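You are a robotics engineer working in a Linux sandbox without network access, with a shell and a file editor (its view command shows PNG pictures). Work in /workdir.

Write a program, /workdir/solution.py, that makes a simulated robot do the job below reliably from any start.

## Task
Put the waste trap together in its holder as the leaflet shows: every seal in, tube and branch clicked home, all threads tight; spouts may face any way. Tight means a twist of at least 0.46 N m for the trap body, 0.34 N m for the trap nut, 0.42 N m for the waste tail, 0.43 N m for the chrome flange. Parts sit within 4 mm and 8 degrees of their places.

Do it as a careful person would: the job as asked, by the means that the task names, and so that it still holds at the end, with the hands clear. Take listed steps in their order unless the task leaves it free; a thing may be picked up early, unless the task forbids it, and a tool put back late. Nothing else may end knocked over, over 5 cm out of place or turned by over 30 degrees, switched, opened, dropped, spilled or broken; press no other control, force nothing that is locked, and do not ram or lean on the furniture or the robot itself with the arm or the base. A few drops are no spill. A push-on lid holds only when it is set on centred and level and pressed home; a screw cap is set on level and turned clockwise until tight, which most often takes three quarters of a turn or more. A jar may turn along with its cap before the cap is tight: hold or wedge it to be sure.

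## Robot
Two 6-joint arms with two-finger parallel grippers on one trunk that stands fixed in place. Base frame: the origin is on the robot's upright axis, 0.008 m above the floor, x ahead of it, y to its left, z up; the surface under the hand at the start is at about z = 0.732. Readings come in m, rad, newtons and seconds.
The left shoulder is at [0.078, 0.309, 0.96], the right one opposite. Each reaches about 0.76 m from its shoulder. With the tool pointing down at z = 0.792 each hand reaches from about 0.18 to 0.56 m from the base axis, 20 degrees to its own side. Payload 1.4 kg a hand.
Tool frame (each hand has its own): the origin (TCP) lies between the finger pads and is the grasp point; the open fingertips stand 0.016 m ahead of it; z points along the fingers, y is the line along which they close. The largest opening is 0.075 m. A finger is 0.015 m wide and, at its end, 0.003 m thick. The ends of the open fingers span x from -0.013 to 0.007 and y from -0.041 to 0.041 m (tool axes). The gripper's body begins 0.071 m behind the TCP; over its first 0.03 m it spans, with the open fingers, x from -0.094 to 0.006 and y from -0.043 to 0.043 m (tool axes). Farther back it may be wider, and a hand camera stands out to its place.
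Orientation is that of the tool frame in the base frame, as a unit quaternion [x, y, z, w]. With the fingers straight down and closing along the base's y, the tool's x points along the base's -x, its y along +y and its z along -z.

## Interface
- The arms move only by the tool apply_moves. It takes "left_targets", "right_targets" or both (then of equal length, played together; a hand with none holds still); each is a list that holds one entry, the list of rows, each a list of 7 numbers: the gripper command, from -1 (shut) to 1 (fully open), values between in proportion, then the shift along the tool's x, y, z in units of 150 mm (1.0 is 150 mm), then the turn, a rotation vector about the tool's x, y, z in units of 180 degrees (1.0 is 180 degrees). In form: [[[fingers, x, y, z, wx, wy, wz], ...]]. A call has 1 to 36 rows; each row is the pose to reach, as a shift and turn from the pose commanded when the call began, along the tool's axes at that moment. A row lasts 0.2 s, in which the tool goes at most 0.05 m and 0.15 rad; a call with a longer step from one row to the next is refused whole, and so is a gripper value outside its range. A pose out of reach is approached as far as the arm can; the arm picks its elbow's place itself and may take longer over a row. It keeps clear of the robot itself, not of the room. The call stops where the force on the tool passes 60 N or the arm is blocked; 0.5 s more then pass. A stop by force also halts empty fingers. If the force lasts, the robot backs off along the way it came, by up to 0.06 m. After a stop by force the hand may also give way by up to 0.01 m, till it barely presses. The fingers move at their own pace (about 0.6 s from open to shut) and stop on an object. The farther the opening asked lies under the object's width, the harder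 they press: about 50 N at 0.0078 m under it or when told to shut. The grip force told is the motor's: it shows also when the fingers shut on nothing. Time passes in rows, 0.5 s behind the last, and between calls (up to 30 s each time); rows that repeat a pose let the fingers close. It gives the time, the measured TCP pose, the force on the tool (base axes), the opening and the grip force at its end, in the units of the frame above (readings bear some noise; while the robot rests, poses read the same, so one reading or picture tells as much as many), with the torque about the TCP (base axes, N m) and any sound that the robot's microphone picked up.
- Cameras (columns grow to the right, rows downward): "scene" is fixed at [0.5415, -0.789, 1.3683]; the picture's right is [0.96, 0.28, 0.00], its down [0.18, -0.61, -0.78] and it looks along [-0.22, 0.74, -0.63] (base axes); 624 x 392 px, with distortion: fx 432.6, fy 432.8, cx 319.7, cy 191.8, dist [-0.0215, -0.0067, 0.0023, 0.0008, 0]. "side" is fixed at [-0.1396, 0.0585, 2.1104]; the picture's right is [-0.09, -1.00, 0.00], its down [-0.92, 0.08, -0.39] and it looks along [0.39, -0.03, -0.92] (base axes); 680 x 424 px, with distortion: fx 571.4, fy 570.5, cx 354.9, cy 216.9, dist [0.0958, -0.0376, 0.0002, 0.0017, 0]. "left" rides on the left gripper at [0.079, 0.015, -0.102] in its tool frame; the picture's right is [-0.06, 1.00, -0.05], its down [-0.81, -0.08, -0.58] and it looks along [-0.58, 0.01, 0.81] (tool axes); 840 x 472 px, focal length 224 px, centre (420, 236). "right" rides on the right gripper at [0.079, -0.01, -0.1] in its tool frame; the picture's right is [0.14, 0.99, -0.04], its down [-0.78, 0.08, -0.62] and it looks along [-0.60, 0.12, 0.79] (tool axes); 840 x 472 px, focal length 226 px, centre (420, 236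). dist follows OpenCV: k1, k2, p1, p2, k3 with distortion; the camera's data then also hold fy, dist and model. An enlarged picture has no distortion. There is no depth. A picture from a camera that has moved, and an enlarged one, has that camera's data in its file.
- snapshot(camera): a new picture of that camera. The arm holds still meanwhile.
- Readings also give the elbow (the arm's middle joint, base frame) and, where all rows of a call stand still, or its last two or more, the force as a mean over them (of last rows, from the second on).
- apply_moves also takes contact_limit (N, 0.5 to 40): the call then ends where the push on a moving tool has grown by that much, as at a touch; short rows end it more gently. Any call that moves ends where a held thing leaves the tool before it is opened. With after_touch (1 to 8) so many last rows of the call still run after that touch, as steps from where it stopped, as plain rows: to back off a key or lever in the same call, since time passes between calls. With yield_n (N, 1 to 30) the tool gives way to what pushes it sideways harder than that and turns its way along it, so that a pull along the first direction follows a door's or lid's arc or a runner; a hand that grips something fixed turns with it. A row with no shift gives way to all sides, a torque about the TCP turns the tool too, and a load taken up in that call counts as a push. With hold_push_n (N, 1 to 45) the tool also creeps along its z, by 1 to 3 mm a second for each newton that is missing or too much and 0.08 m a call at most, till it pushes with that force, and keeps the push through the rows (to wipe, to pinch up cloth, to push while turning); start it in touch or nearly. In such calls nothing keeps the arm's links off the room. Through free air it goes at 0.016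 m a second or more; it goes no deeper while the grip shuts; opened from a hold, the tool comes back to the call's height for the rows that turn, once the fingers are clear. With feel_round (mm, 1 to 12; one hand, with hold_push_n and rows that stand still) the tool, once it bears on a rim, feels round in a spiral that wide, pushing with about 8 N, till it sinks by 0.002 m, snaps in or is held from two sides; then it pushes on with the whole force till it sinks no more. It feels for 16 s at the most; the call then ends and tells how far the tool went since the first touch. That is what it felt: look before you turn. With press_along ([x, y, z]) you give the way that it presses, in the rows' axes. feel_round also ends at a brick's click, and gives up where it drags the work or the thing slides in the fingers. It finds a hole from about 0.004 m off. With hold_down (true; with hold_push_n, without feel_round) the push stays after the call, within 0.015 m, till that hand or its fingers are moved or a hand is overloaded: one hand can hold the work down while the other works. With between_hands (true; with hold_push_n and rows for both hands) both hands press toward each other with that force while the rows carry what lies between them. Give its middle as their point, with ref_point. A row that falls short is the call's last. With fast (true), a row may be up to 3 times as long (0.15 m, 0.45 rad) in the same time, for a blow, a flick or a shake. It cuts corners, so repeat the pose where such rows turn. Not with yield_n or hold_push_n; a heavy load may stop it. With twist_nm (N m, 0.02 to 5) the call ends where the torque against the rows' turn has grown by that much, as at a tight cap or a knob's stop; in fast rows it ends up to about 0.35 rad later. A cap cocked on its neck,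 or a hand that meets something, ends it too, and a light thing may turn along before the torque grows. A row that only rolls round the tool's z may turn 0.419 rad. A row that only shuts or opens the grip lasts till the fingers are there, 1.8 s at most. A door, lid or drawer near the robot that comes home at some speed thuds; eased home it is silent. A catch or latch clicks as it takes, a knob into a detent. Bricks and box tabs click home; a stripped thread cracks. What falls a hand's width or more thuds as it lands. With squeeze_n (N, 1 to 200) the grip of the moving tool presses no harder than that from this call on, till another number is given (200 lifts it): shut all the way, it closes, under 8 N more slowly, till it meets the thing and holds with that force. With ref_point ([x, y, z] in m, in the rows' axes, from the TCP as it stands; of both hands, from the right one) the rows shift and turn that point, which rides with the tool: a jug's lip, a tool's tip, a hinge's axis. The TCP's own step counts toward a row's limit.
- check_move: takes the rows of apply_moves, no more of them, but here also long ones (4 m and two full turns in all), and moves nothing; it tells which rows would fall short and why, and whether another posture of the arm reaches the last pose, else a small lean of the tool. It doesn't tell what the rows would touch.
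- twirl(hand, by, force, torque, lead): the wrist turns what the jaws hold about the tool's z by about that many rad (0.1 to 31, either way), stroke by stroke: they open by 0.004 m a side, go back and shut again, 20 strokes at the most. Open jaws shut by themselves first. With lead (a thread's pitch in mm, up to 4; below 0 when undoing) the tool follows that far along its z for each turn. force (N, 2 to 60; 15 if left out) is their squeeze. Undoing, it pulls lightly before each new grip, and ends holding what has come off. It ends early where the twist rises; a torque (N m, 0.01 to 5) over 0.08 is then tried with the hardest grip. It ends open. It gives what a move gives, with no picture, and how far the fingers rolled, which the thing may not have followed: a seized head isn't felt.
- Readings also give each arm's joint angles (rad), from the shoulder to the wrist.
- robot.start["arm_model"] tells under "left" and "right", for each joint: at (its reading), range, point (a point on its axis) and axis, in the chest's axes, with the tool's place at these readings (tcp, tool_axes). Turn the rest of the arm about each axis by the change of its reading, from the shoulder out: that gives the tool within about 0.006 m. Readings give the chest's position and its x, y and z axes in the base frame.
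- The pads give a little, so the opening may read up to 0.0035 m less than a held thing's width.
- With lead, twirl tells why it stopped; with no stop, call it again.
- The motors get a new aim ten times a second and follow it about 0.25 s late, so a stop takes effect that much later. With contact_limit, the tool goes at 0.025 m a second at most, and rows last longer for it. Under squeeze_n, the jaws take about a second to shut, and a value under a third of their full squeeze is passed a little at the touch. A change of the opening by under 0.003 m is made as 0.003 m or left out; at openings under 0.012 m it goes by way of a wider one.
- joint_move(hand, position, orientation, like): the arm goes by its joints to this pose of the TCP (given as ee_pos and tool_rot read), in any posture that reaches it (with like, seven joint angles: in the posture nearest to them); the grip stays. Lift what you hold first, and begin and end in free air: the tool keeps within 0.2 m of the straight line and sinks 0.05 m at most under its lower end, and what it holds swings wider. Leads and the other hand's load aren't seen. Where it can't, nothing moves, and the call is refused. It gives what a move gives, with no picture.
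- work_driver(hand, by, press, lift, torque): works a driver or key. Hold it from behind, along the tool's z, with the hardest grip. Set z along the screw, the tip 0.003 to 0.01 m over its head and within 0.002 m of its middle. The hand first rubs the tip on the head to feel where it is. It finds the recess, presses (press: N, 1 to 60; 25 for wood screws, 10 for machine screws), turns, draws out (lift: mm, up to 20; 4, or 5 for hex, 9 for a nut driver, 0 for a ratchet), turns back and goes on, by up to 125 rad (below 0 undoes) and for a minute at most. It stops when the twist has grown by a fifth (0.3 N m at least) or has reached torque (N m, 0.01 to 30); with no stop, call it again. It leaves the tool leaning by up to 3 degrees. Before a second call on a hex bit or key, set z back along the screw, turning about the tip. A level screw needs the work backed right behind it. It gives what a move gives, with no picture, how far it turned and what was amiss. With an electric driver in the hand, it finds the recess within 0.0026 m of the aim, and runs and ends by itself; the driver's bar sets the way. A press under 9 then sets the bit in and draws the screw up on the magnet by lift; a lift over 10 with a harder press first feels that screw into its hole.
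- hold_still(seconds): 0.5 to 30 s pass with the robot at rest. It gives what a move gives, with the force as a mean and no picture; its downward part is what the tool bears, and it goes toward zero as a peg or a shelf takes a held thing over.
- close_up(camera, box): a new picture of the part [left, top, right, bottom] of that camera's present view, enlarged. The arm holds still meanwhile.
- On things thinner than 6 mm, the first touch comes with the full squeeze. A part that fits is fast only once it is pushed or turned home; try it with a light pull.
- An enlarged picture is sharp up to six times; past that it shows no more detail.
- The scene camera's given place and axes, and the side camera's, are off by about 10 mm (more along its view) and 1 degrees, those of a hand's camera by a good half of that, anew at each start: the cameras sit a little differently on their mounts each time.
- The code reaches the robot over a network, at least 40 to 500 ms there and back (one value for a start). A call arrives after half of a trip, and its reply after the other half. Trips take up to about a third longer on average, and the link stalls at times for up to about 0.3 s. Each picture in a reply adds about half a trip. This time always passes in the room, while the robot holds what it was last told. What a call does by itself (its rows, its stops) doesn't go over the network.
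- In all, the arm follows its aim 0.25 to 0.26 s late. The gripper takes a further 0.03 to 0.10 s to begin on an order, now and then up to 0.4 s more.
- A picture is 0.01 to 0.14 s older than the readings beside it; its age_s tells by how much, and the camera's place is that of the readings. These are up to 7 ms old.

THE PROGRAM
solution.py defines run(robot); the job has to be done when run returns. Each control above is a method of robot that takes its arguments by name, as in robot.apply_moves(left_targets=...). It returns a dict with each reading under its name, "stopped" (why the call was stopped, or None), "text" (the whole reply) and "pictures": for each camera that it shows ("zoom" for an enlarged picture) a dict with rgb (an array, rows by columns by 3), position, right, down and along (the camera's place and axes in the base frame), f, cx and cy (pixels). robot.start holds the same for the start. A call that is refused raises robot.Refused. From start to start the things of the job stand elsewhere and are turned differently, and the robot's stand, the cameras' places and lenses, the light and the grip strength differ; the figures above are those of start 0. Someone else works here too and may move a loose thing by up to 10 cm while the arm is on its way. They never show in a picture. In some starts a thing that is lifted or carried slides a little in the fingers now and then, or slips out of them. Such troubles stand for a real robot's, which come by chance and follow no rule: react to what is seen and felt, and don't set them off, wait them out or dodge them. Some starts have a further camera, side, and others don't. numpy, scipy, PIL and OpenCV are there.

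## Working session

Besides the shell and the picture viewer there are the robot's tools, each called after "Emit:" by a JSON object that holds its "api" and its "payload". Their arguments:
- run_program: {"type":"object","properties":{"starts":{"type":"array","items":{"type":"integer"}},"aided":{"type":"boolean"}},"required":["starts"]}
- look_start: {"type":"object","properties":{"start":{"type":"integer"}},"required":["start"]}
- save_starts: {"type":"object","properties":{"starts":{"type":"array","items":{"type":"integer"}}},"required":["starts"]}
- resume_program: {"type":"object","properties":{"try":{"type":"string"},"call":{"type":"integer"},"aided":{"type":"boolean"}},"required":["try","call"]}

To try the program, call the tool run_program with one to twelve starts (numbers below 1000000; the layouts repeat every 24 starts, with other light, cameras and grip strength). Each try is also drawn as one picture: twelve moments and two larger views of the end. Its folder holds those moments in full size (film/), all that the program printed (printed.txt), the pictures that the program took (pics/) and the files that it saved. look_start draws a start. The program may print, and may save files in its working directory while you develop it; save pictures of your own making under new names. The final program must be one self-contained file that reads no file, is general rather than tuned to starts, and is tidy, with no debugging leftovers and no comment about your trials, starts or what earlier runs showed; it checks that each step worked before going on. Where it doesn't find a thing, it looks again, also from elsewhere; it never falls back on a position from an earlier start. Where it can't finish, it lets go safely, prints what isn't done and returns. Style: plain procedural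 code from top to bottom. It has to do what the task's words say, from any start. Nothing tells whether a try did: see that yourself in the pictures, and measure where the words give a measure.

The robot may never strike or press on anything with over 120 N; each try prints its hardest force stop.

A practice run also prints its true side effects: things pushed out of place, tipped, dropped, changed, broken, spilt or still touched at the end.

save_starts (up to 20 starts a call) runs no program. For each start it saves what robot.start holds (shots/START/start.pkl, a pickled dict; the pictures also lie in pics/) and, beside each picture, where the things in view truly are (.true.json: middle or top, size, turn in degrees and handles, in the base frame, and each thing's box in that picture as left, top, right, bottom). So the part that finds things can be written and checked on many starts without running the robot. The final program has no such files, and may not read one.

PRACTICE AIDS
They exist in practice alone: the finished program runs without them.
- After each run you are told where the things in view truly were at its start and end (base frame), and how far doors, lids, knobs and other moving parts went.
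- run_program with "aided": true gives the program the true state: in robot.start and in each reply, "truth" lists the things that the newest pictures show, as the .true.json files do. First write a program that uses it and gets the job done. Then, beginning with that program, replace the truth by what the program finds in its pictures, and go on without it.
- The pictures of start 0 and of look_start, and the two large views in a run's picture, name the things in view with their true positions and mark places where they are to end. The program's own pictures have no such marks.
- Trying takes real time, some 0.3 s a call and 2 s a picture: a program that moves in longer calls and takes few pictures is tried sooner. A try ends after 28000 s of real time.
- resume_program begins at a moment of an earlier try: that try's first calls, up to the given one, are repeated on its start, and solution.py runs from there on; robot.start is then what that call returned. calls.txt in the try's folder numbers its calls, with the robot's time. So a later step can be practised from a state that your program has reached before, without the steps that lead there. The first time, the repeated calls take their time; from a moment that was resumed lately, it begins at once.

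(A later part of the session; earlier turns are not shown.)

```bash
cd /workdir && cat src/a_kin.py src/b_arm.py src/d_shape.py
```

```text
import cv2
import numpy as np
from scipy import ndimage
from scipy.optimize import linear_sum_assignment
from scipy.spatial.transform import Rotation

MM = 0.001
DEG = np.pi / 180
UP = np.array([0.0, 0.0, 1.0])
HANDS = ("left", "right")
SIDE = {"left": 1, "right": -1}
FULL_GAP = 0.075
PINCH = np.array([0.0, 0.0, 0.008])  # the spot between the pads through which a held part's axis runs

# Arm: swing, shoulder, elbow, wrist pitch, wrist yaw, roll (the same signs for both arms).
UPPER_ARM, FOREARM, ELBOW_KINK = 0.264, 0.2522, 0.2402
WRIST_LINK, HAND_LINK, HAND_OFFSET = 0.074, 0.1664, 0.044
JOINT_LOW = np.array([-2.0, -1.536, 0.45, -1.536, -1.536, -2.059])
JOINT_HIGH = np.array([2.0, 2.059, 3.054, 1.536, 1.536, 2.059])

# What the program knows: the robot, its last reply, the hands, the board and the parts.
world = {}


# ---------------------------------------------------------------- geometry

def unit(v):
    return v / np.maximum(np.linalg.norm(v, axis=-1, keepdims=True), 1e-12)


def turn(vector):
    return Rotation.from_rotvec(vector).as_matrix()


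def turn_vector(matrix):
    return Rotation.from_matrix(matrix).as_rotvec()


def heading(angle):
    return np.stack([np.cos(angle), np.sin(angle), 0.0 * angle], -1)


def tool_axes(azimuth, lean):
    """Tool axes with a level closing line; the fingers lean from straight down toward the azimuth."""
    azimuth, lean = np.broadcast_arrays(np.asarray(azimuth, float), np.asarray(lean, float))
    ahead, cos, sin = heading(azimuth), np.cos(lean)[..., None], np.sin(lean)[..., None]
    return np.stack([-cos * ahead - sin * UP, heading(azimuth + np.pi / 2), sin * ahead - cos * UP], -1)


def shoulder(hand):
    return np.array([0.06, 0.3 * SIDE[hand], 0.96])


def arm_at(hand, q):
    """Tool position, tool axes, and the shoulder, elbow, wrist and hand joints' places."""
    swing, lift, bend, pitch, yaw, roll = np.moveaxis(np.asarray(q, float), -1, 0)
    out, across = heading(swing), heading(swing + np.pi / 2)

    def direction(angle):
        return np.sin(angle)[..., None] * out + np.cos(angle)[..., None] * UP

    root = shoulder(hand) + 0.02 * out
    elbow = root + UPPER_ARM * direction(lift)
    wrist = elbow + FOREARM * direction(lift + bend - ELBOW_KINK)
    link, level_x = direction(lift + bend + pitch), direction(lift + bend + pitch + np.pi / 2)
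    knuckle = wrist + WRIST_LINK * link
    z = np.cos(yaw)[..., None] * link + np.sin(yaw)[..., None] * across
    x = np.cos(roll)[..., None] * level_x + np.sin(roll)[..., None] * np.cross(z, level_x)
    axes = np.stack([x, np.cross(z, x), z], -1)
    return knuckle + HAND_LINK * z + HAND_OFFSET * x, axes, np.stack([root, elbow, wrist, knuckle], -2)


def joints_for(hand, position, axes):
    x, z = axes[..., 0], axes[..., 2]
    knuckle = position - HAND_LINK * z - HAND_OFFSET * x - shoulder(hand)
    swing = np.arctan2(knuckle[..., 1], knuckle[..., 0])
    out, across = heading(swing), heading(swing + np.pi / 2)
    yaw = np.arcsin(np.clip((z * across).sum(-1), -1, 1))
    link = np.arctan2((z * out).sum(-1), z[..., 2])
    link = np.where(link < -np.pi / 4, link + 2 * np.pi, link)
    far = (knuckle * out).sum(-1) - 0.02 - WRIST_LINK * np.sin(link)
    high = knuckle[..., 2] - WRIST_LINK * np.cos(link)
    bend = np.arccos(np.clip((far ** 2 + high ** 2 - UPPER_ARM ** 2 - FOREARM ** 2) / (2 * UPPER_ARM * FOREARM), -1, 1))
    lift = np.arctan2(far, high) - np.arctan2(FOREARM * np.sin(bend), UPPER_ARM + FOREARM * np.cos(bend))
    level_x = np.cos(link)[..., None] * out - np.sin(link)[..., None] * UP
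    roll = np.arctan2((x * np.cross(z, level_x)).sum(-1), (x * level_x).sum(-1))
    return np.stack([swing, lift, bend + ELBOW_KINK, link - lift - bend - ELBOW_KINK, yaw, roll], -1)


def joint_room(q):
    """How far, in rad, the joint that is nearest to an end of its range is from it."""
    return np.minimum(q - JOINT_LOW, JOINT_HIGH - q).min(-1)


# ---------------------------------------------------------------- readings and motion

JOINT_STIFFNESS = np.array([80.0, 80.0, 80.0, 10.0, 10.0, 10.0])  # N m per rad by which the command leads a joint
JOINT_LAG = np.array([0.22, 0.78, 0.66, 0.44, 0.4, 0.42]) * DEG  # how far friction holds a joint back
JOINT_DROOP = np.array([0, 0.18, 0.2, 0, 0, 0]) * DEG
JOINT_PLAY = np.array([0.17, 0, 0, 0, 0, 0]) * DEG  # how far a link that gravity does not load trails its motor
JOINT_SAG = (0.5, 1.9, 2.1)  # degrees per metre of lever, for shoulder, elbow and wrist
FINE_JOINTS = [1, 3, 4]  # the joints that take small steps well
MOST_LEAD = 0.66  # rad by which the command may be pitched from the tool before the arm counts as blocked
WIND_UP = 0.05  # the gears give by this share of the command's lead


def call(control, **arguments):
    reply = getattr(world["robot"], control)(**arguments)
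    if "time_s" in reply:
        world["reply"] = reply
        world["heard"] += "".join(line for line in reply["text"].splitlines() if line.startswith("heard"))
    return reply


def clicked():
    return "snap" in world["heard"] or "click" in world["heard"]


def reading(hand, name):
    return np.array(world["reply"][f"{hand}_{name}"], float)


def read_joints(hand):
    return joints_for(hand, reading(hand, "ee_pos"), Rotation.from_quat(reading(hand, "tool_rot")).as_matrix())


def trailing(hand):
    """How far the links are behind their motors."""
    return world[hand]["play"] + WIND_UP * (world[hand]["aim"] - read_joints(hand))


def joint_errors(hand, q, fit):
    """What the true joint angles have beyond the motors' readings: zero offsets and sag."""
    _, axes, (root, elbow, wrist, knuckle) = arm_at(hand, q)
    out, weight = heading(q[0]), knuckle + 0.06 * axes[:, 2]
    levers = np.array([0.0, (0.6 * elbow + 0.6 * wrist + weight - 2.2 * root) @ out,
                       (0.5 * wrist + weight - 1.5 * elbow) @ out, (weight - wrist) @ out, 0.0, 0.0])
    return DEG * (fit[:6] + levers * np.array([0.0, *fit[12:15], 0.0, 0.0]))


def true_joints(hand):
    q = read_joints(hand) - trailing(hand)
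    return q + joint_errors(hand, q, world[hand]["fit"])


def true_pose(hand):
    return arm_at(hand, true_joints(hand))[:2]


def motor_joints(hand, q):
    fit = world[hand]["fit"]
    return q - joint_errors(hand, q - joint_errors(hand, q, fit), fit)


def command(hand, waypoints, gap=None, grip=None, speed=1.0, rest=0, **options):
    """Lead the commanded joints through the waypoints, and return why the motion was stopped, if it was.

    The fingers go to the opening grip before the arm moves, or to the opening gap on the way.
    """
    state = world[hand]
    state["gap"] = next(opening for opening in (grip, gap, state["gap"]) if opening is not None)
    line = [state["aim"]] * (1 if grip is None else 2)
    for q in waypoints:
        q = np.clip(q + max(JOINT_LOW[2] - q[2], 0) * np.array([0, -0.5, 1, -0.5, 0, 0]), JOINT_LOW, JOINT_HIGH)
        positions, axes, _ = arm_at(hand, np.linspace(line[-1], q, 9))
        shift = np.linalg.norm(np.diff(positions, axis=0), axis=1).max()
        swing = np.linalg.norm(turn_vector(axes[1:] @ axes[:-1].transpose(0, 2, 1)), axis=1).max()
        steps = max(1, int(np.ceil(8 * max(shift / 0.045, swing / 0.14) / speed)))
        line += list(np.linspace(line[-1], q, steps + 1)[1:])
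    line = line[1:] + [line[-1]] * rest
    for first in range(0, len(line), 36):
        chunk = np.array(line[first:first + 36])
        origin, frame, _ = arm_at(hand, state["aim"])
        positions, axes, _ = arm_at(hand, chunk)
        rows = np.c_[np.full(len(chunk), 2 * state["gap"] / FULL_GAP - 1), (positions - origin) @ frame / 0.15,
                     turn_vector(frame.T @ axes) / np.pi]
        reply = call("apply_moves", **{f"{hand}_targets": [rows.tolist()]}, **options)
        for aim in chunk:
            lead = state["lead"] + aim - state["aim"]
            state.update(aim=aim, lead=np.clip(lead, -JOINT_LAG, JOINT_LAG))
            state["play"] = np.clip(state["play"] + lead - state["lead"], -JOINT_PLAY, JOINT_PLAY)
        for each in HANDS if reply["stopped"] else ():
            world[each].update(aim=read_joints(each), lead=0.0, stopped=True)
        check_hold(hand)
        if reply["stopped"]:
            return reply["stopped"]
    return None


def renew_command(hand):
    """After a stop the commanded pose is only roughly known. In free air, set it to the pose that is read."""
    q = read_joints(hand)
    try:
        call("joint_move", hand=hand, position=reading(hand, "ee_pos").tolist(), orientation=reading(hand, "tool_rot").tolist(),
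             like=reading(hand, "joint angles").tolist())
    except world["robot"].Refused:
        return
    world[hand].update(aim=q, lead=0.0, stopped=False)


def work_point(hand, q):
    """Where the held part's foot is, or else the spot between the fingertips."""
    position, axes, _ = arm_at(hand, q)
    return position + axes @ (world[hand]["load"]["foot"] if world[hand]["load"] else PINCH)


def jacobian(hand, q):
    """How the work point moves with each joint."""
    return (work_point(hand, q + 1e-5 * np.eye(6)) - work_point(hand, q)).T / 1e-5


def fine_step(hand, q, shift, joints=FINE_JOINTS):
    """The turns of some joints that shift the work point; two joints see to the level part of the shift only."""
    step = np.zeros(6)
    step[joints] = np.linalg.lstsq(jacobian(hand, q)[:len(joints), joints], shift[:len(joints)], rcond=0.1)[0]
    return step


def without_jerks(hand, waypoints):
    """Swing and elbow jerk when they are asked for a small step: leave such steps to shoulder and wrist."""
    path, now = np.array(waypoints), true_joints(hand)
    for joint in np.eye(6)[[0, 2]]:
        spared = (path - now) * joint
        other = path - spared + [fine_step(hand, q, jacobian(hand, q) @ step) for q, step in zip(path, spared)]
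        askew = np.linalg.norm(arm_at(hand, other)[1][..., 2] - arm_at(hand, path)[1][..., 2], axis=1).max()
        if askew < 1.5 * DEG and np.abs(work_point(hand, other) - work_point(hand, path)).max() < 0.5 * MM:
            path = other
    return path


def effort(hand, q, push, twist):
    """The lead with which the joints press down with a push (N) and turn clockwise with a twist (N m).

    A hard push slants a little along the fingers, so that the wrist can bear it.
    """
    upright = turn_vector(arm_at(hand, q + 1e-5 * np.eye(6))[1] @ arm_at(hand, q)[1].T)[:, 2] / 1e-5
    lead = -(push * jacobian(hand, q)[2] + twist * upright) / JOINT_STIFFNESS
    ahead = heading(q[0]) @ jacobian(hand, q) / JOINT_STIFFNESS
    return lead + ahead * np.clip((MOST_LEAD - lead[1:4].sum()) / ahead[1:4].sum(), 0, 0.18 * push)


def go(hand, waypoints, push=0.0, twist=0.0, **options):
    """Move through true joint angles, leading each joint by what its friction holds back."""
    path, last = [], read_joints(hand) - trailing(hand)
    way = np.clip((world[hand]["aim"] - last + JOINT_DROOP) / (JOINT_LAG + JOINT_PLAY), -1, 1)
    for q, force, torque, _ in zip(without_jerks(hand, waypoints), *np.broadcast_arrays(push, twist, range(len(waypoints)))):
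        motors = motor_joints(hand, q)
        way, last = np.clip(way + (motors - last) / (0.12 * DEG), -1, 1), motors
        path.append(motors + (JOINT_LAG + JOINT_PLAY) * way - JOINT_DROOP + effort(hand, q, force, torque))
    return command(hand, path, **options)


def miss(hand, q):
    """The way from the work point to where the true joint angles q would have it."""
    return work_point(hand, q) - work_point(hand, true_joints(hand))


def is_at(hand, q, sideways, upward):
    way = miss(hand, q)
    return np.hypot(*way[:2]) < sideways * MM and abs(way[2]) < upward * MM


def settle(hand, q, sideways=1.2, upward=1.6, tries=4):
    """Correct the command until the work point is within so many millimetres of where the joint angles q have it."""
    if not is_at(hand, q, 7, 9):
        go(hand, [q], speed=0.3)
    for _ in range(tries):
        if is_at(hand, q, sideways, upward):
            break
        joints = FINE_JOINTS[1:] if is_at(hand, q, np.inf, upward) else FINE_JOINTS
        step = np.clip(fine_step(hand, true_joints(hand), miss(hand, q), joints), -1.5 * DEG, 1.5 * DEG)
        lead = world[hand]["aim"] - read_joints(hand) + JOINT_DROOP
        slack = np.clip(JOINT_LAG - lead * np.sign(step), 0, None) * np.sign(step)
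        start = world[hand]["aim"] + slack * np.clip(np.abs(step) / (0.12 * DEG), 0, 1)
        if command(hand, [start + share * step for share in (0.4, 0.9)]):
            break


def rise(hand, height, **options):
    position, axes = true_pose(hand)
    for _ in range(3):
        start = true_pose(hand)[0]
        if not go(hand, [joints_for(hand, start + share * (position + height * UP - start), axes)
                         for share in (0.15, 0.5, 0.85, 1)], **options):
            break


def wake(robot):
    world.clear()
    world.update(robot=robot, reply=robot.start, heard="", fitted=["trap cup"], missing=set(), missed=[], unseen=0)
    for hand in HANDS:
        model, picture = robot.start["arm_model"][hand], robot.start["pictures"][hand]
        axes = Rotation.from_matrix(np.transpose(model["tool_axes"])).as_matrix()
        position = np.add(model["tcp"], robot.start["chest position"])
        world[hand] = dict(aim=read_joints(hand), lead=0.0, play=0.0, gap=FULL_GAP, load=None, stopped=False,
                           fit=np.r_[np.zeros(12), JOINT_SAG], lens=picture,
                           mount=(axes.T @ (picture["position"] - position), axes.T @ told_axes(picture)))


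# ---------------------------------------------------------------- cameras

def told_axes(picture):
    return Rotation.from_matrix(np.transpose([picture["right"], picture["down"], picture["along"]])).as_matrix()


def camera_on(hand, q, fit):
    """Place and axes of a hand's camera at true joint angles."""
    position, axes, _ = arm_at(hand, q)
    place, frame = world[hand]["mount"]
    axes = axes @ turn(fit[9:12] * DEG)
    return position + axes @ (place + fit[6:9] * MM), axes @ frame


def locate_camera(view, fit=None):
    hand, q = view["hand"], view["motors"]
    fit = world[hand]["fit"] if fit is None else fit
    view["q"] = q + joint_errors(hand, q, fit)
    view["place"], view["axes"] = camera_on(hand, view["q"], fit)
    return view


def project(view, points):
    """Array coordinates (column, row) of points in a view."""
    seen = (points - view["place"]) @ view["axes"]
    return view["f"] * seen[..., :2] / np.maximum(seen[..., 2:], 1e-6) + view["centre"]


def rays(view, pixels):
    flat = (np.asarray(pixels, float) - view["centre"]) / view["f"]
    return unit(np.concatenate([flat, np.ones_like(flat[..., :1])], -1)) @ view["axes"].T


def look(hand, around=None):
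    """A picture of the hand's camera, enlarged on the points given."""
    if around is None:
        picture = call("snapshot", camera=hand)["pictures"][hand]
    else:
        lens = world[hand]["lens"]
        size = np.array(lens["rgb"].shape[1::-1])
        wide = locate_camera(dict(hand=hand, motors=read_joints(hand), f=lens["f"], centre=size / 2))
        pixels = np.clip(project(wide, np.reshape(around, (-1, 3))), 0, size)
        half = size / 2 * np.clip((np.ptp(pixels, axis=0) / size).max(), 1 / 6, 0.95)
        middle = np.clip((pixels.min(0) + pixels.max(0)) / 2, half, size - half)
        box = [int(round(v)) for v in (*(middle - half), *(middle + half))]
        picture = call("close_up", camera=hand, box=box)["pictures"]["zoom"]
    place, frame = world[hand]["mount"]
    axes = told_axes(picture) @ frame.T
    return locate_camera(dict(hand=hand, rgb=picture["rgb"], f=picture["f"], gap=float(reading(hand, "finger_gap")),
                              centre=np.array([picture["cx"], picture["cy"]]) - 0.5,
                              motors=joints_for(hand, picture["position"] - axes @ place, axes) - trailing(hand)))


# ---------------------------------------------------------------- the parts

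def ring(inner, outer, height):
    return [(inner, 0), (outer, 0), (outer, height), (inner, height)]


# Half sections of the parts, (radius, height) in mm.
SECTIONS = {
    "trap cup": [(0, 18), (29.5, 18), (29.5, 36.2), (25.1, 36.2), (25.1, 51), (24.05, 52), (21.5, 52), (21.5, 19), (0, 19)],
    "black cup seal": ring(26.2, 29.5, 4),
    "trap body": [(26.2, 0), (29.5, 0), (29.5, 14), (27.5, 14), (27.5, 45), (22.5, 50), (20.55, 50), (20.55, 64), (19.45, 65),
                  (17.45, 65), (16.4, 64), (16.4, 30)],
    "dip tube": [(13.05, 0), (15, 0), (16, 1), (16, 69), (15, 70), (13.05, 70)],
    "red pipe seal": ring(17, 20, 5),
    "yellow slip ring": ring(17, 20, 4),
    "trap nut": [(21.7, 0), (25.5, 0), (25.5, 22), (23.5, 24), (16.55, 24), (16.55, 20.8), (21.7, 20.8)],
    "hose branch": [(16.6, 0), (20.5, 0), (20.5, 37), (25.5, 37), (25.5, 40), (20.6, 40), (20.6, 54.8), (19.45, 56), (14.4, 56),
                    (14.4, 20)],
    "blue washer": ring(21.65, 25.5, 4),
    "waste tail": [(21.7, 0), (25.5, 0), (25.5, 18), (19.5, 18), (19.5, 41), (18.5, 42), (17.45, 42), (16.4, 41), (16.4, 14),
                   (21.7, 14)],
    "overflow collar": ring(20.3, 25.5, 20),
    "orange sink seal": ring(20.55, 27, 6),
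    "chrome flange": [(12.85, 0), (15.4, 0), (15.4, 20), (29, 20), (29, 26.5), (27.4, 28), (16, 28), (12.85, 24.9)],
    "basin stopper": [(0, 0), (11.4, 0), (11.4, 9.8), (19, 9.8), (19, 12.8), (16.5, 14.9), (7.5, 14.9), (7.5, 25.9),
                      (5.9, 27.5), (0, 27.5)],
}

# Spouts: height of the centre line, radius, reach from the part's axis.
SPOUTS = {"trap body": (30 * MM, 14 * MM, 52 * MM), "hose branch": (20 * MM, 10 * MM, 48 * MM),
          "overflow collar": (10 * MM, 7.5 * MM, 45 * MM)}
# The thin rings are laid out on wooden bars.
RINGS = ("black cup seal", "red pipe seal", "yellow slip ring", "blue washer", "orange sink seal")
BAR_HEIGHT = 8 * MM
# Tints (see tint) and their spreads; the parts not listed are white.
WHITE = (0, -0.03, 5.3), (0.15, 0.18, 0.55)
GREY = (0, 0, 4.9), (0.15, 0.18, 0.42)
BLACK = (-0.1, -0.08, 3.7), (0.36, 0.3, 0.55)
TINTS = {"black cup seal": BLACK, "basin stopper": BLACK, "dip tube": GREY, "overflow collar": GREY,
         "chrome flange": ((0, -0.05, 5.1), (0.22, 0.28, 0.9)), "red pipe seal": ((1.0, -0.3, 4.3), (0.33, 0.6, 0.6)),
         "orange sink seal": ((0.5, -0.9, 5.05), (0.17, 0.7, 0.5)), "yellow slip ring": ((0.06, -0.8, 5.35), (0.13, 0.45, 0.5)),
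         "blue washer": ((-0.65, 0.5, 4.8), (0.4, 0.25, 0.6)), "paper": ((0, -0.05, 5.45), (0.15, 0.18, 0.35)),
         "board": ((-0.7, -0.4, 4.6), (0.25, 0.3, 0.7))}
BOARD_HALF = np.array([0.1725, 0.38])
# In the leaflet's order: the part over or into whose rim each one goes, and how far under that rim its foot ends, in mm.
SEATS = {"black cup seal": ("trap cup", 16), "trap body": ("trap cup", 12.5), "dip tube": ("trap body", 26.5),
         "red pipe seal": ("dip tube", 43.5), "yellow slip ring": ("dip tube", 38.5), "trap nut": ("dip tube", 54),
         "hose branch": ("dip tube", 16), "blue washer": ("hose branch", 15.5), "waste tail": ("hose branch", 12),
         "overflow collar": ("waste tail", 23.7), "orange sink seal": ("waste tail", 3.7), "chrome flange": ("waste tail", 17.5),
         "basin stopper": ("chrome flange", 10)}
# The radius, in mm, at which each part meets that rim.
BORES = {"black cup seal": 26.2, "trap body": 26.2, "dip tube": 16, "red pipe seal": 17, "yellow slip ring": 17, "trap nut": 16.5,
         "hose branch": 16.6, "blue washer": 21.6, "waste tail": 21.6, "overflow collar": 20.3, "orange sink seal": 20.6,
         "chrome flange": 15.4, "basin stopper": 11.4}
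GOES_INSIDE = ("dip tube", "chrome flange", "basin stopper")
CLICKS = ("dip tube", "hose branch")
TIGHT = {"trap body": 0.46, "trap nut": 0.34, "waste tail": 0.42, "chrome flange": 0.43}
THREAD_LENGTH, THREAD_TURN = 6.5 * MM, 910 * DEG
MOUTHS = {"trap nut": 20.8 * MM}  # height of the edge that meets the rim, where this is not the foot
```

```bash
cd /workdir && cat src/k_fit.py src/z_main.py
```

```text
# ---------------------------------------------------------------- the growing trap

def stack():
    return [world["parts"][name] for name in world["fitted"]]


def stack_axis():
    return world["parts"]["trap cup"]["axis"]


def rim_for(name):
    """The middle of the rim over or into which a part goes."""
    return top_of(world["parts"][SEATS[name][0]])


def seated(name, short=0.0):
    """A part as it stands when it is home, or short of that."""
    return solid(name, rim_for(name) + (short - SEATS[name][1] * MM) * stack_axis(), stack_axis())


def upper_stack():
    top = max(box_around(part, 0)[:, 2].max() for part in stack())
    return [part for part in stack() if middle_of(part)[2] > top - 0.085]


def see_stack(view, others=()):
    """Measure where the trap stands for the hand that looks, and how it leans in its holder."""
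    upper = upper_stack()
    top, pivot = upper[-1], middle_of(upper[-1])
    righted = [moved(part, 0, 0.5 * np.cross(stack_axis(), UP), pivot) for part in upper]
    found, share = measure(righted, view, others, 12 * MM, 10 * MM, 1 * DEG)
    world["unseen"] = 0 if share > 0.25 else world["unseen"] + 1
    if world["unseen"] > 2:
        raise RuntimeError("the trap does not stand where it did")
    if share > 0.25:
        for part in stack():
            world["parts"][part["name"]] = moved(part, middle_of(found[-1]) - pivot, np.cross(top["axis"], found[-1]["axis"]), pivot)


def look_at_joint(hand, part):
    return look(hand, np.r_[box_around(part, 0.01), box_around(solid("trap cup", rim_for(part["name"]) - 0.055 * UP), 0.01)])


def off_rim(part):
    """How many millimetres a part's mouth is beside the trap's axis, and how many over its rim."""
    offset = (part["foot"] + MOUTHS.get(part["name"], 0) * part["axis"] - rim_for(part["name"])) / MM
    return np.linalg.norm(np.cross(offset, stack_axis())), offset @ stack_axis()


def askew(part):
    return np.arccos(np.clip(part["axis"] @ stack_axis(), -1, 1))


def is_started(part):
    """Whether a rigid part is past its rim."""
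    aside, height = off_rim(part)
    return part["name"] not in RUBBER and aside < 8 and height < -3.5 and askew(part) < 10 * DEG


def see_joint(hand):
    """Measure the held part and the trap in one picture."""
    view = look_at_joint(hand, held_part(hand))
    see_load(hand, view, upper_stack())
    see_stack(view, [held_part(hand)])


def facing_spin(hand):
    """The spin at which the tool points at the trap the way the arm does."""
    return np.arctan2(*(world["parts"]["trap cup"]["foot"] - shoulder(hand))[1::-1])


def spin_of(hand):
    closing = true_pose(hand)[1][:, 1]
    return facing_spin(hand) + (np.arctan2(-closing[0], closing[1]) - facing_spin(hand) + np.pi) % (2 * np.pi) - np.pi


def spin_range(hand, load):
    """The spins between which a hand can turn a part on its seat."""
    spins = facing_spin(hand) + np.arange(-90, 91, 5) * DEG
    q = joints_holding(hand, load, seated(load["name"], 3 * MM)["foot"], spins)
    free = (joint_room(q) > 0.16) & (q[:, 2] > 0.75) & (clearance(hand, q, FULL_GAP, None, [load["name"], *world["fitted"]]) > 6 * MM)
    runs, count = ndimage.label(free)
    spins = spins[runs == 1 + np.bincount(runs)[1:].argmax()] if count else spins[18:19]
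    return spins[0], spins[-1]


def fitting_spin(hand, load):
    """Cost and spin of the best way to hold a part from over the trap down to its seat."""
    name, turns = load["name"], np.arange(-60, 61, 6) * DEG
    feet = np.linspace(seated(name)["foot"], rim_for(name) + 0.04 * UP, 3)[:, None]
    q = joints_holding(hand, load, feet, facing_spin(hand) + turns)
    cost = strain(hand, q, opening_for(name), None, (name, *world["fitted"])).max(0) + 4 * turns ** 2
    return cost.min(), facing_spin(hand) + turns[cost.argmin()]


def plan_fitting(part):
    """The best way to carry a part from where it stands onto the trap: cost beyond that of the best hold, hand and hold."""
    name, options, least = part["name"], [(np.inf, None, None)], 100.0
    for hand in HANDS:
        for load in ways_to_hold(name, LEANS[(LEANS >= 0) & (LEANS <= 60)]) if part["axis"][2] > 0.7 else []:
            cost = fitting_spin(hand, load)[0] + (load["lean"] / (30 * DEG) - 0.5) ** 2
            if name in CLICKS:
                cost += max(load["lean"] / DEG - 28, 0) / 1.5
            if name in TIGHT and cost < np.inf:
                cost += (50 * DEG / (np.ptp(spin_range(hand, load)) + 0.01)) ** 2
            least = min(least, cost)
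            options.append((cost + best_grasp(hand, load, part)[0] if cost < np.inf else cost, hand, load))
    cost, hand, load = min(options, key=lambda option: option[0])
    return cost - least, hand, load


def over_rim(hand, spin, low, offset, height, tilt=0.0):
    """Joint angles that hold the load's mouth over the rim, tilted down to the side low and shifted that way, in mm."""
    load = world[hand]["load"]
    axis = unit(stack_axis() + np.tan(tilt) * low)
    mouth = rim_for(load["name"]) + MM * (offset * low + height * stack_axis())
    return joints_holding(hand, load, mouth - MOUTHS.get(load["name"], 0) * axis, spin, axis)


def line_up(hand, goal, sideways=1.5, upward=3.0):
    """Bring the load to a goal over the trap, looking until the picture agrees."""
    for _ in range(3):
        settle(hand, goal(), 0.8 * sideways, 0.8 * upward)
        see_joint(hand)
        if is_at(hand, goal(), sideways, upward):
            break


# ---------------------------------------------------------------- setting a part on

def press_down(hand, depth, hardest):
    """Lower the load to a depth (mm) under the rim, twisting a little and pressing harder while it sticks."""
    spin, height, push = spin_of(hand), off_rim(held_part(hand))[1], 0.0
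    for step in range(20):
        if height < 1.5 - depth or push > hardest or clicked():
            break
        aim = max(height - 7, -depth - 1)
        go(hand, [over_rim(hand, spin + 3 * DEG * (-1) ** step, UP, 0, (height + aim) / 2), over_rim(hand, spin, UP, 0, aim)], push)
        height = off_rim(held_part(hand))[1]
        log('    press aim %.1f at %.1f aside %.1f push %.1f' % (aim, height, off_rim(held_part(hand))[0], push), r1(reading(hand, 'ft_force')), rel(world[hand]['load']['name']))
        push = max(0.0, push + 0.27 * (height - aim))
    if push > 2:
        go(hand, [over_rim(hand, spin, UP, 0, height)] * 2, [push / 2, 0])


def set_on(hand):
    """Start the held part on its rim: tilted, with one edge first, then drawn home and righted.

    A seal that still hangs on the rim is first pressed over it with the level part.
    """
    name = world[hand]["load"]["name"]
    spin = fitting_spin(hand, world[hand]["load"])[1]
    side, skirt = -1 if name in GOES_INSIDE else 1, MOUTHS.get(name, 0) / MM
    on_seal = world["fitted"][-1] in RUBBER and name not in GOES_INSIDE

    def at(offset, height, tilt=1.0):
        return over_rim(hand, spin, -heading(spin), side * offset, height, tilt * min(3.7 / BORES[name], 13 * DEG))

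    travel(hand, at(0, 30, 0) if on_seal else at(3.5, 28 + skirt), rest=1)
    see_joint(hand)
    if skirt:
        go(hand, [at(3.5, height + skirt) for height in (18, 13, 11, 10)], speed=0.5)
        line_up(hand, lambda: at(3.5, 10 + skirt), 2.5, 5)
    for attempt in range(3 if on_seal else 6):
        if on_seal and attempt == 0:
            go(hand, [at(0, height, 0) for height in (18, 13, 11, 10)], speed=0.5)
            line_up(hand, lambda: at(0, 10, 0), 1.2)
            settle(hand, at(0, 4, 0), 1.0, 2.5, 2)
        else:
            go(hand, [at(3.5, height) for height in (16, 11, 9, 8)], speed=0.5)
            line_up(hand, lambda: at(3.5, 8))
            settle(hand, at(3.5, -0.5), 1.5, 1.3)
            pull = 3 + attempt / 2
            go(hand, [at(1.5, -1.5), at(-1, -2), at(-pull, -2.5), at(-pull, -2.5)])
            go(hand, [at(-pull, -4 - step / 2, 1 - step / 7) for step in range(8)] + [at(-1, -8, 0), at(0, -9, 0)])
        press_down(hand, 6, 8 if on_seal else 3)
        see_load(hand, look_at_joint(hand, held_part(hand)), upper_stack())
        log('#%d started?' % DBG['n'], attempt, r1(off_rim(held_part(hand))), 'askew %.0f' % (askew(held_part(hand)) / DEG), rel(name), rel(world['fitted'][-1]))
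        if is_started(held_part(hand)):
            return
        go(hand, [at(0, 4, 0), at(0, 16, 0)], speed=0.5)
    if on_seal:
        world["missing"].add(world["fitted"][-1])
    rise(hand, 0.02 + skirt * MM)
    raise RuntimeError(f"the {name} would not start on the {SEATS[name][0]}")


def hook_seal(hand):
    """Hook a seal that is held by its wall over the far side of the rim, and draw it against the neck.

    The fingers stay above the rim; when they open, the seal drops round the neck.
    """
    load = world[hand]["load"]
    name, spin = load["name"], fitting_spin(hand, load)[1]
    low = load["side"] * heading(spin + np.pi / 2)
    near, far = max(tips_under(load) / MM, 1) + 2.5, -min(4, SEATS[name][1] - 0.5)

    def at(offset, height):
        return over_rim(hand, spin, low, offset, height + (near + far) / 2, (near - far) / (2 * BORES[name]))

    travel(hand, at(2.5, 26), rest=1)
    see_joint(hand)
    for _ in range(4):
        go(hand, [at(2.5, height) for height in (15, 11, 9, 8)], speed=0.5)
        line_up(hand, lambda: at(2.5, 7), 1.3, 2.5)
        line_up(hand, lambda: at(2.5, 0), 1.5, 1.3)
        go(hand, [at(offset, 0) for offset in (1, -0.5, -2, -2)])
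        see_joint(hand)
        if is_at(hand, at(-0.7, 0), 1.6, 2.2):
            break
        go(hand, [at(1, 0), at(1, 4)])


def overhang(seal):
    """How far a seal's inner edge is in from its place where it is still over the rim, and in which direction from the axis."""
    name, (first, second), angles = seal["name"], across_axes(seal["axis"]), np.arange(36)[:, None] * 10 * DEG
    edge = seal["foot"] - rim_for(name) + BORES[name] * MM * (np.cos(angles) * first + np.sin(angles) * second)
    inward = np.where(edge[:, 2] > -1 * MM, BORES[name] * MM - np.hypot(edge[:, 0], edge[:, 1]), -1)
    return inward.max(), unit(edge[inward.argmax()] * [1, 1, 0])


def nudge_seal(hand, seal):
    """Draw the side of a seal that hangs on the rim off it, from inside, with shut fingers."""
    rim, way, (position, axes) = rim_for(seal["name"]), overhang(seal)[1], true_pose(hand)
    outline = finger_edges(hand, true_joints(hand), 0)[0] - position
    tips = outline[outline[:, 2] < outline[:, 2].min() + max(box_around(seal, 0)[:, 2].max() - rim[2] - 2 * MM, 3 * MM)]
    inside = np.r_[(middle_of(seal) + 0.018 * seal["axis"] - (tips.max(0) + tips.min(0)) / 2)[:2], rim[2] + 1.8 * MM - tips[:, 2].min()]
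    stroke = ((BORES[seal["name"]] + 1) * MM - ((inside + tips - rim) @ way).max()) * way

    def at(share, height):
        return joints_for(hand, inside + share * stroke + height * MM * UP, axes)

    go(hand, [at(0, height) for height in (25, 12, 7, 5, 4)], grip=0, speed=0.5)
    for share in (0, 0.5, 1):
        settle(hand, at(share, 0), 1.0, 1.2)
    go(hand, [at(0.5, 1), at(0, 3), at(0, 25)], speed=0.4)
    go(hand, [joints_for(hand, position, axes)], gap=FULL_GAP, rest=2)


def locate_on_trap(name, view):
    """The likeliest pose of a part between its rim and its seat, and a score for it."""
    guesses = [seated(name, short) for short in np.arange(0, SEATS[name][1] + 4, 6) * MM]
    if name in RINGS:
        for tilt, aside, depth in ((15 * DEG, 0.1, 5), (35 * DEG, 0.3, 7), (83 * DEG, 0.85, 17)):
            hanging = seated(name, (SEATS[name][1] - depth) * MM)
            guesses += [moved(hanging, aside * radius_of(name) * low, tilt * np.cross(UP, low)) for low in heading(np.arange(12) * 30 * DEG)]
        return locate_ring(guesses, view, upper_stack())
    found = [measure([guess], view, upper_stack(), 5 * MM, 3 * MM, 3 * DEG) for guess in guesses]
    return max(((part, share * colour_share(part, view, upper_stack())) for (part,), share in found), key=lambda result: result[1])


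def see_on_trap(hand, name):
    """Look for a part on the trap; false if it is not there."""
    view = look_at_joint(hand, seated(name, SEATS[name][1] * MM))
    see_stack(view, [] if name in RINGS else [seated(name)])
    part, score = locate_on_trap(name, view)
    log('#%d on trap' % DBG['n'], name, r1(off_rim(part)), round(askew(part) / DEG), round(float(score), 2), 'oh %.1f' % (overhang(part)[0] / MM), rel(name))
    world["parts"][name] = part if score > 0.25 else seated(name)
    (world["missing"].discard if score > 0.25 else world["missing"].add)(name)
    return score > 0.25


def sits_well(part):
    """Whether a part is in its place; a ring or the collar need only be on its neck, for the next part takes it along."""
    name, (aside, height) = part["name"], off_rim(part)
    if name in RUBBER:
        return aside < 5 and height < 3 and askew(part) < 25 * DEG and overhang(part)[0] < (2.2 + 0.4 * part.get("nudges", 0)) * MM
    if name in (*RINGS, "overflow collar"):
        return aside < 5 and height < -5
    return np.linalg.norm(middle_of(part) - middle_of(seated(name))) < 4 * MM and askew(part) < 7 * DEG


def is_on_trap(hand, name):
    """Look for a part on the trap, and centre it there if it is a seal."""
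    for nudges in range(5):
        if not see_on_trap(hand, name):
            return False
        part = world["parts"][name] = dict(world["parts"][name], nudges=nudges)
        if name not in RUBBER or sits_well(part) or askew(part) > 55 * DEG or nudges == 4:
            return True
        nudge_seal(hand, part)


# ---------------------------------------------------------------- clicks and threads

def press_home(hand, hardest):
    """Press on the held part, harder and harder, until it clicks or the push is that hard."""
    q = over_rim(hand, spin_of(hand), UP, 0, off_rim(held_part(hand))[1])
    for push in np.linspace(0, hardest, 1 + hardest // 5)[1:]:
        stopped = go(hand, [q] * 2, push)
        log('    click push', push, r1(reading(hand, 'ft_force')), rel(world[hand]['load']['name']))
        if stopped or clicked():
            break
    if stopped:
        renew_command(hand)
    else:
        go(hand, [q] * 4, push * np.array([0.7, 0.4, 0.15, 0]))


def click_home(hand):
    """Press the held part until it clicks. A dip tube that does not is upside down, and is taken out again."""
    name, spin, height = world[hand]["load"]["name"], spin_of(hand), off_rim(held_part(hand))[1]
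    press_home(hand, 56)
    if clicked():
        return
    if name == "dip tube":
        go(hand, [over_rim(hand, spin, UP, 0, out) for out in np.linspace(height, 25, 12)])
        put_down(hand)
        world["parts"][name] = turned_over(world["parts"][name])
    raise RuntimeError(f"the {name} did not click")


def twist_on(hand, centre):
    """The torque with which the hand twists something clockwise about an upright axis."""
    return float((reading(hand, "ft_torque") + np.cross(true_pose(hand)[0] - centre, reading(hand, "ft_force")))[2])


def screw_home(hand):
    """Turn the held part clockwise, stroke by stroke, until it is tight. Returns how far it was turned."""
    name = world[hand]["load"]["name"]
    hold = as_held(name, world[hand]["load"]["lean"])
    first, last = spin_range(hand, hold)
    wanted, turned = TIGHT[name] + 0.35, 0.0

    def arc(end, step):
        spins = np.linspace(spin_of(hand), end, 2 + int(abs(end - spin_of(hand)) / (step * DEG)))[1:]
        return joints_holding(hand, world[hand]["load"], seated(name, THREAD_LENGTH * max(1 - turned / THREAD_TURN, 0))["foot"], spins)

    def regrip(end):
        world[hand]["load"] = hold
        path = arc(end, 7)
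        go(hand, path, grip=opening_for(name))
        settle(hand, path[-1], 2.5, 2.5, 2)

    while turned < 2.5 * THREAD_TURN:
        start, path = spin_of(hand), arc(first, 7 if turned + spin_of(hand) - first < 0.75 * THREAD_TURN else 4.5)
        push = 4 if turned < 1.2 * THREAD_TURN else 9
        stopped = go(hand, [*path, path[-1]], [push] * len(path) + [0], grip=0, twist_nm=0.3)
        turned += max(start - spin_of(hand), 20 * DEG)
        log('  stroke %d..%d turned %d twist %.2f' % (start / DEG, spin_of(hand) / DEG, turned / DEG, twist_on(hand, rim_for(name))), r1(reading(hand, 'ft_force')), r1(reading(hand, 'finger_gap'), 1e3), 'STOP' if stopped else '', rel(name), yaws())
        if stopped or twist_on(hand, rim_for(name)) > 0.4:
            regrip(min(last, (first + last) / 2 + 20 * DEG))
            command(hand, [], grip=0)
            start, twist = spin_of(hand), 0.0
            for _ in range(12):
                go(hand, arc(spin_of(hand) - 3.5 * DEG, 2), 4, twist)
                twist = max(twist_on(hand, rim_for(name)), 0)
                log('    proof %.1f %.2f' % (spin_of(hand) / DEG, twist), r1(reading(hand, 'ft_force')), rel(name), yaws())
                if twist > wanted or spin_of(hand) < first:
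                    break
            go(hand, [*arc(spin_of(hand), 2)] * 2, [2, 0], [twist / 2, 0])
            turned += max(start - spin_of(hand), 0)
            if twist > wanted:
                return turned
        regrip(last)
    command(hand, [], grip=0)
    raise RuntimeError(f"the {name} does not get tight")


# ---------------------------------------------------------------- the job

def attach(hand):
    """Fit the held part to the trap, let go of it and check that it sits in its place."""
    name, world["heard"] = world[hand]["load"]["name"], ""
    if name in RUBBER:
        hook_seal(hand)
    else:
        if not is_started(held_part(hand)):
            set_on(hand)
        short = THREAD_LENGTH if name in TIGHT else max(tips_under(world[hand]["load"]) + 1.5 * MM, 0)
        press_down(hand, SEATS[name][1] - (MOUTHS.get(name, 0) + short) / MM, 10)
        world["parts"].update({below: seated(below) for below in world["fitted"][1:]})
    if name in CLICKS and not clicked():
        click_home(hand)
    if name == "basin stopper":
        press_home(hand, 20)
    felt_home = name in CLICKS or (name in TIGHT and screw_home(hand) > 0.8 * THREAD_TURN)
    let_go(hand, seated(name))
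    if not felt_home and not (is_on_trap(hand, name) and sits_well(world["parts"][name])):
        raise RuntimeError(f"the {name} does not sit in its place")


def free_hands():
    """Let go safely of whatever is held."""
    for hand in (hand for hand in HANDS if world[hand]["load"]):
        if is_started(held_part(hand)):
            let_go(hand, held_part(hand))
        else:
            put_down(hand)


def fit(name):
    """Find, fetch and attach a part, trying again after a mishap."""
    patience, world["missed"] = world["reply"]["time_s"] + 600, []
    for attempt in range(8):
        if world["fitted"][-1] in world["missing"]:
            fit(world["fitted"].pop())
        try:
            free_hands()
            lost = name in world["missing"] or name not in world["parts"]
            if lost:
                search(name)
            if name == "dip tube" and (lost or attempt == 0):
                orient_tube()
            if name in (*TIGHT, *CLICKS) or not sits_well(world["parts"][name]):
                attach(fetch(name))
            if name not in RUBBER:
                world["parts"][name] = seated(name)
            world["fitted"].append(name)
            return
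        except (RuntimeError, world["robot"].Refused) as trouble:
            print(f"Mishap: {trouble}.")
        if world["reply"]["time_s"] > patience:
            break
    raise RuntimeError(f"the {name} could not be fitted")


def run(robot):
    wake(robot)
    try:
        survey()
        for name in SEATS:
            fit(name)
        print("The trap is put together.")
    except (RuntimeError, robot.Refused) as trouble:
        print(f"Stopped: {trouble}. Not done: {', '.join(name for name in SEATS if name not in world['fitted'])}.")
    if "parts" in world:
        try:
            free_hands()
            for hand in HANDS:
                park(hand)
        except (RuntimeError, robot.Refused) as trouble:
            print(f"The hands are not clear: {trouble}.")
```

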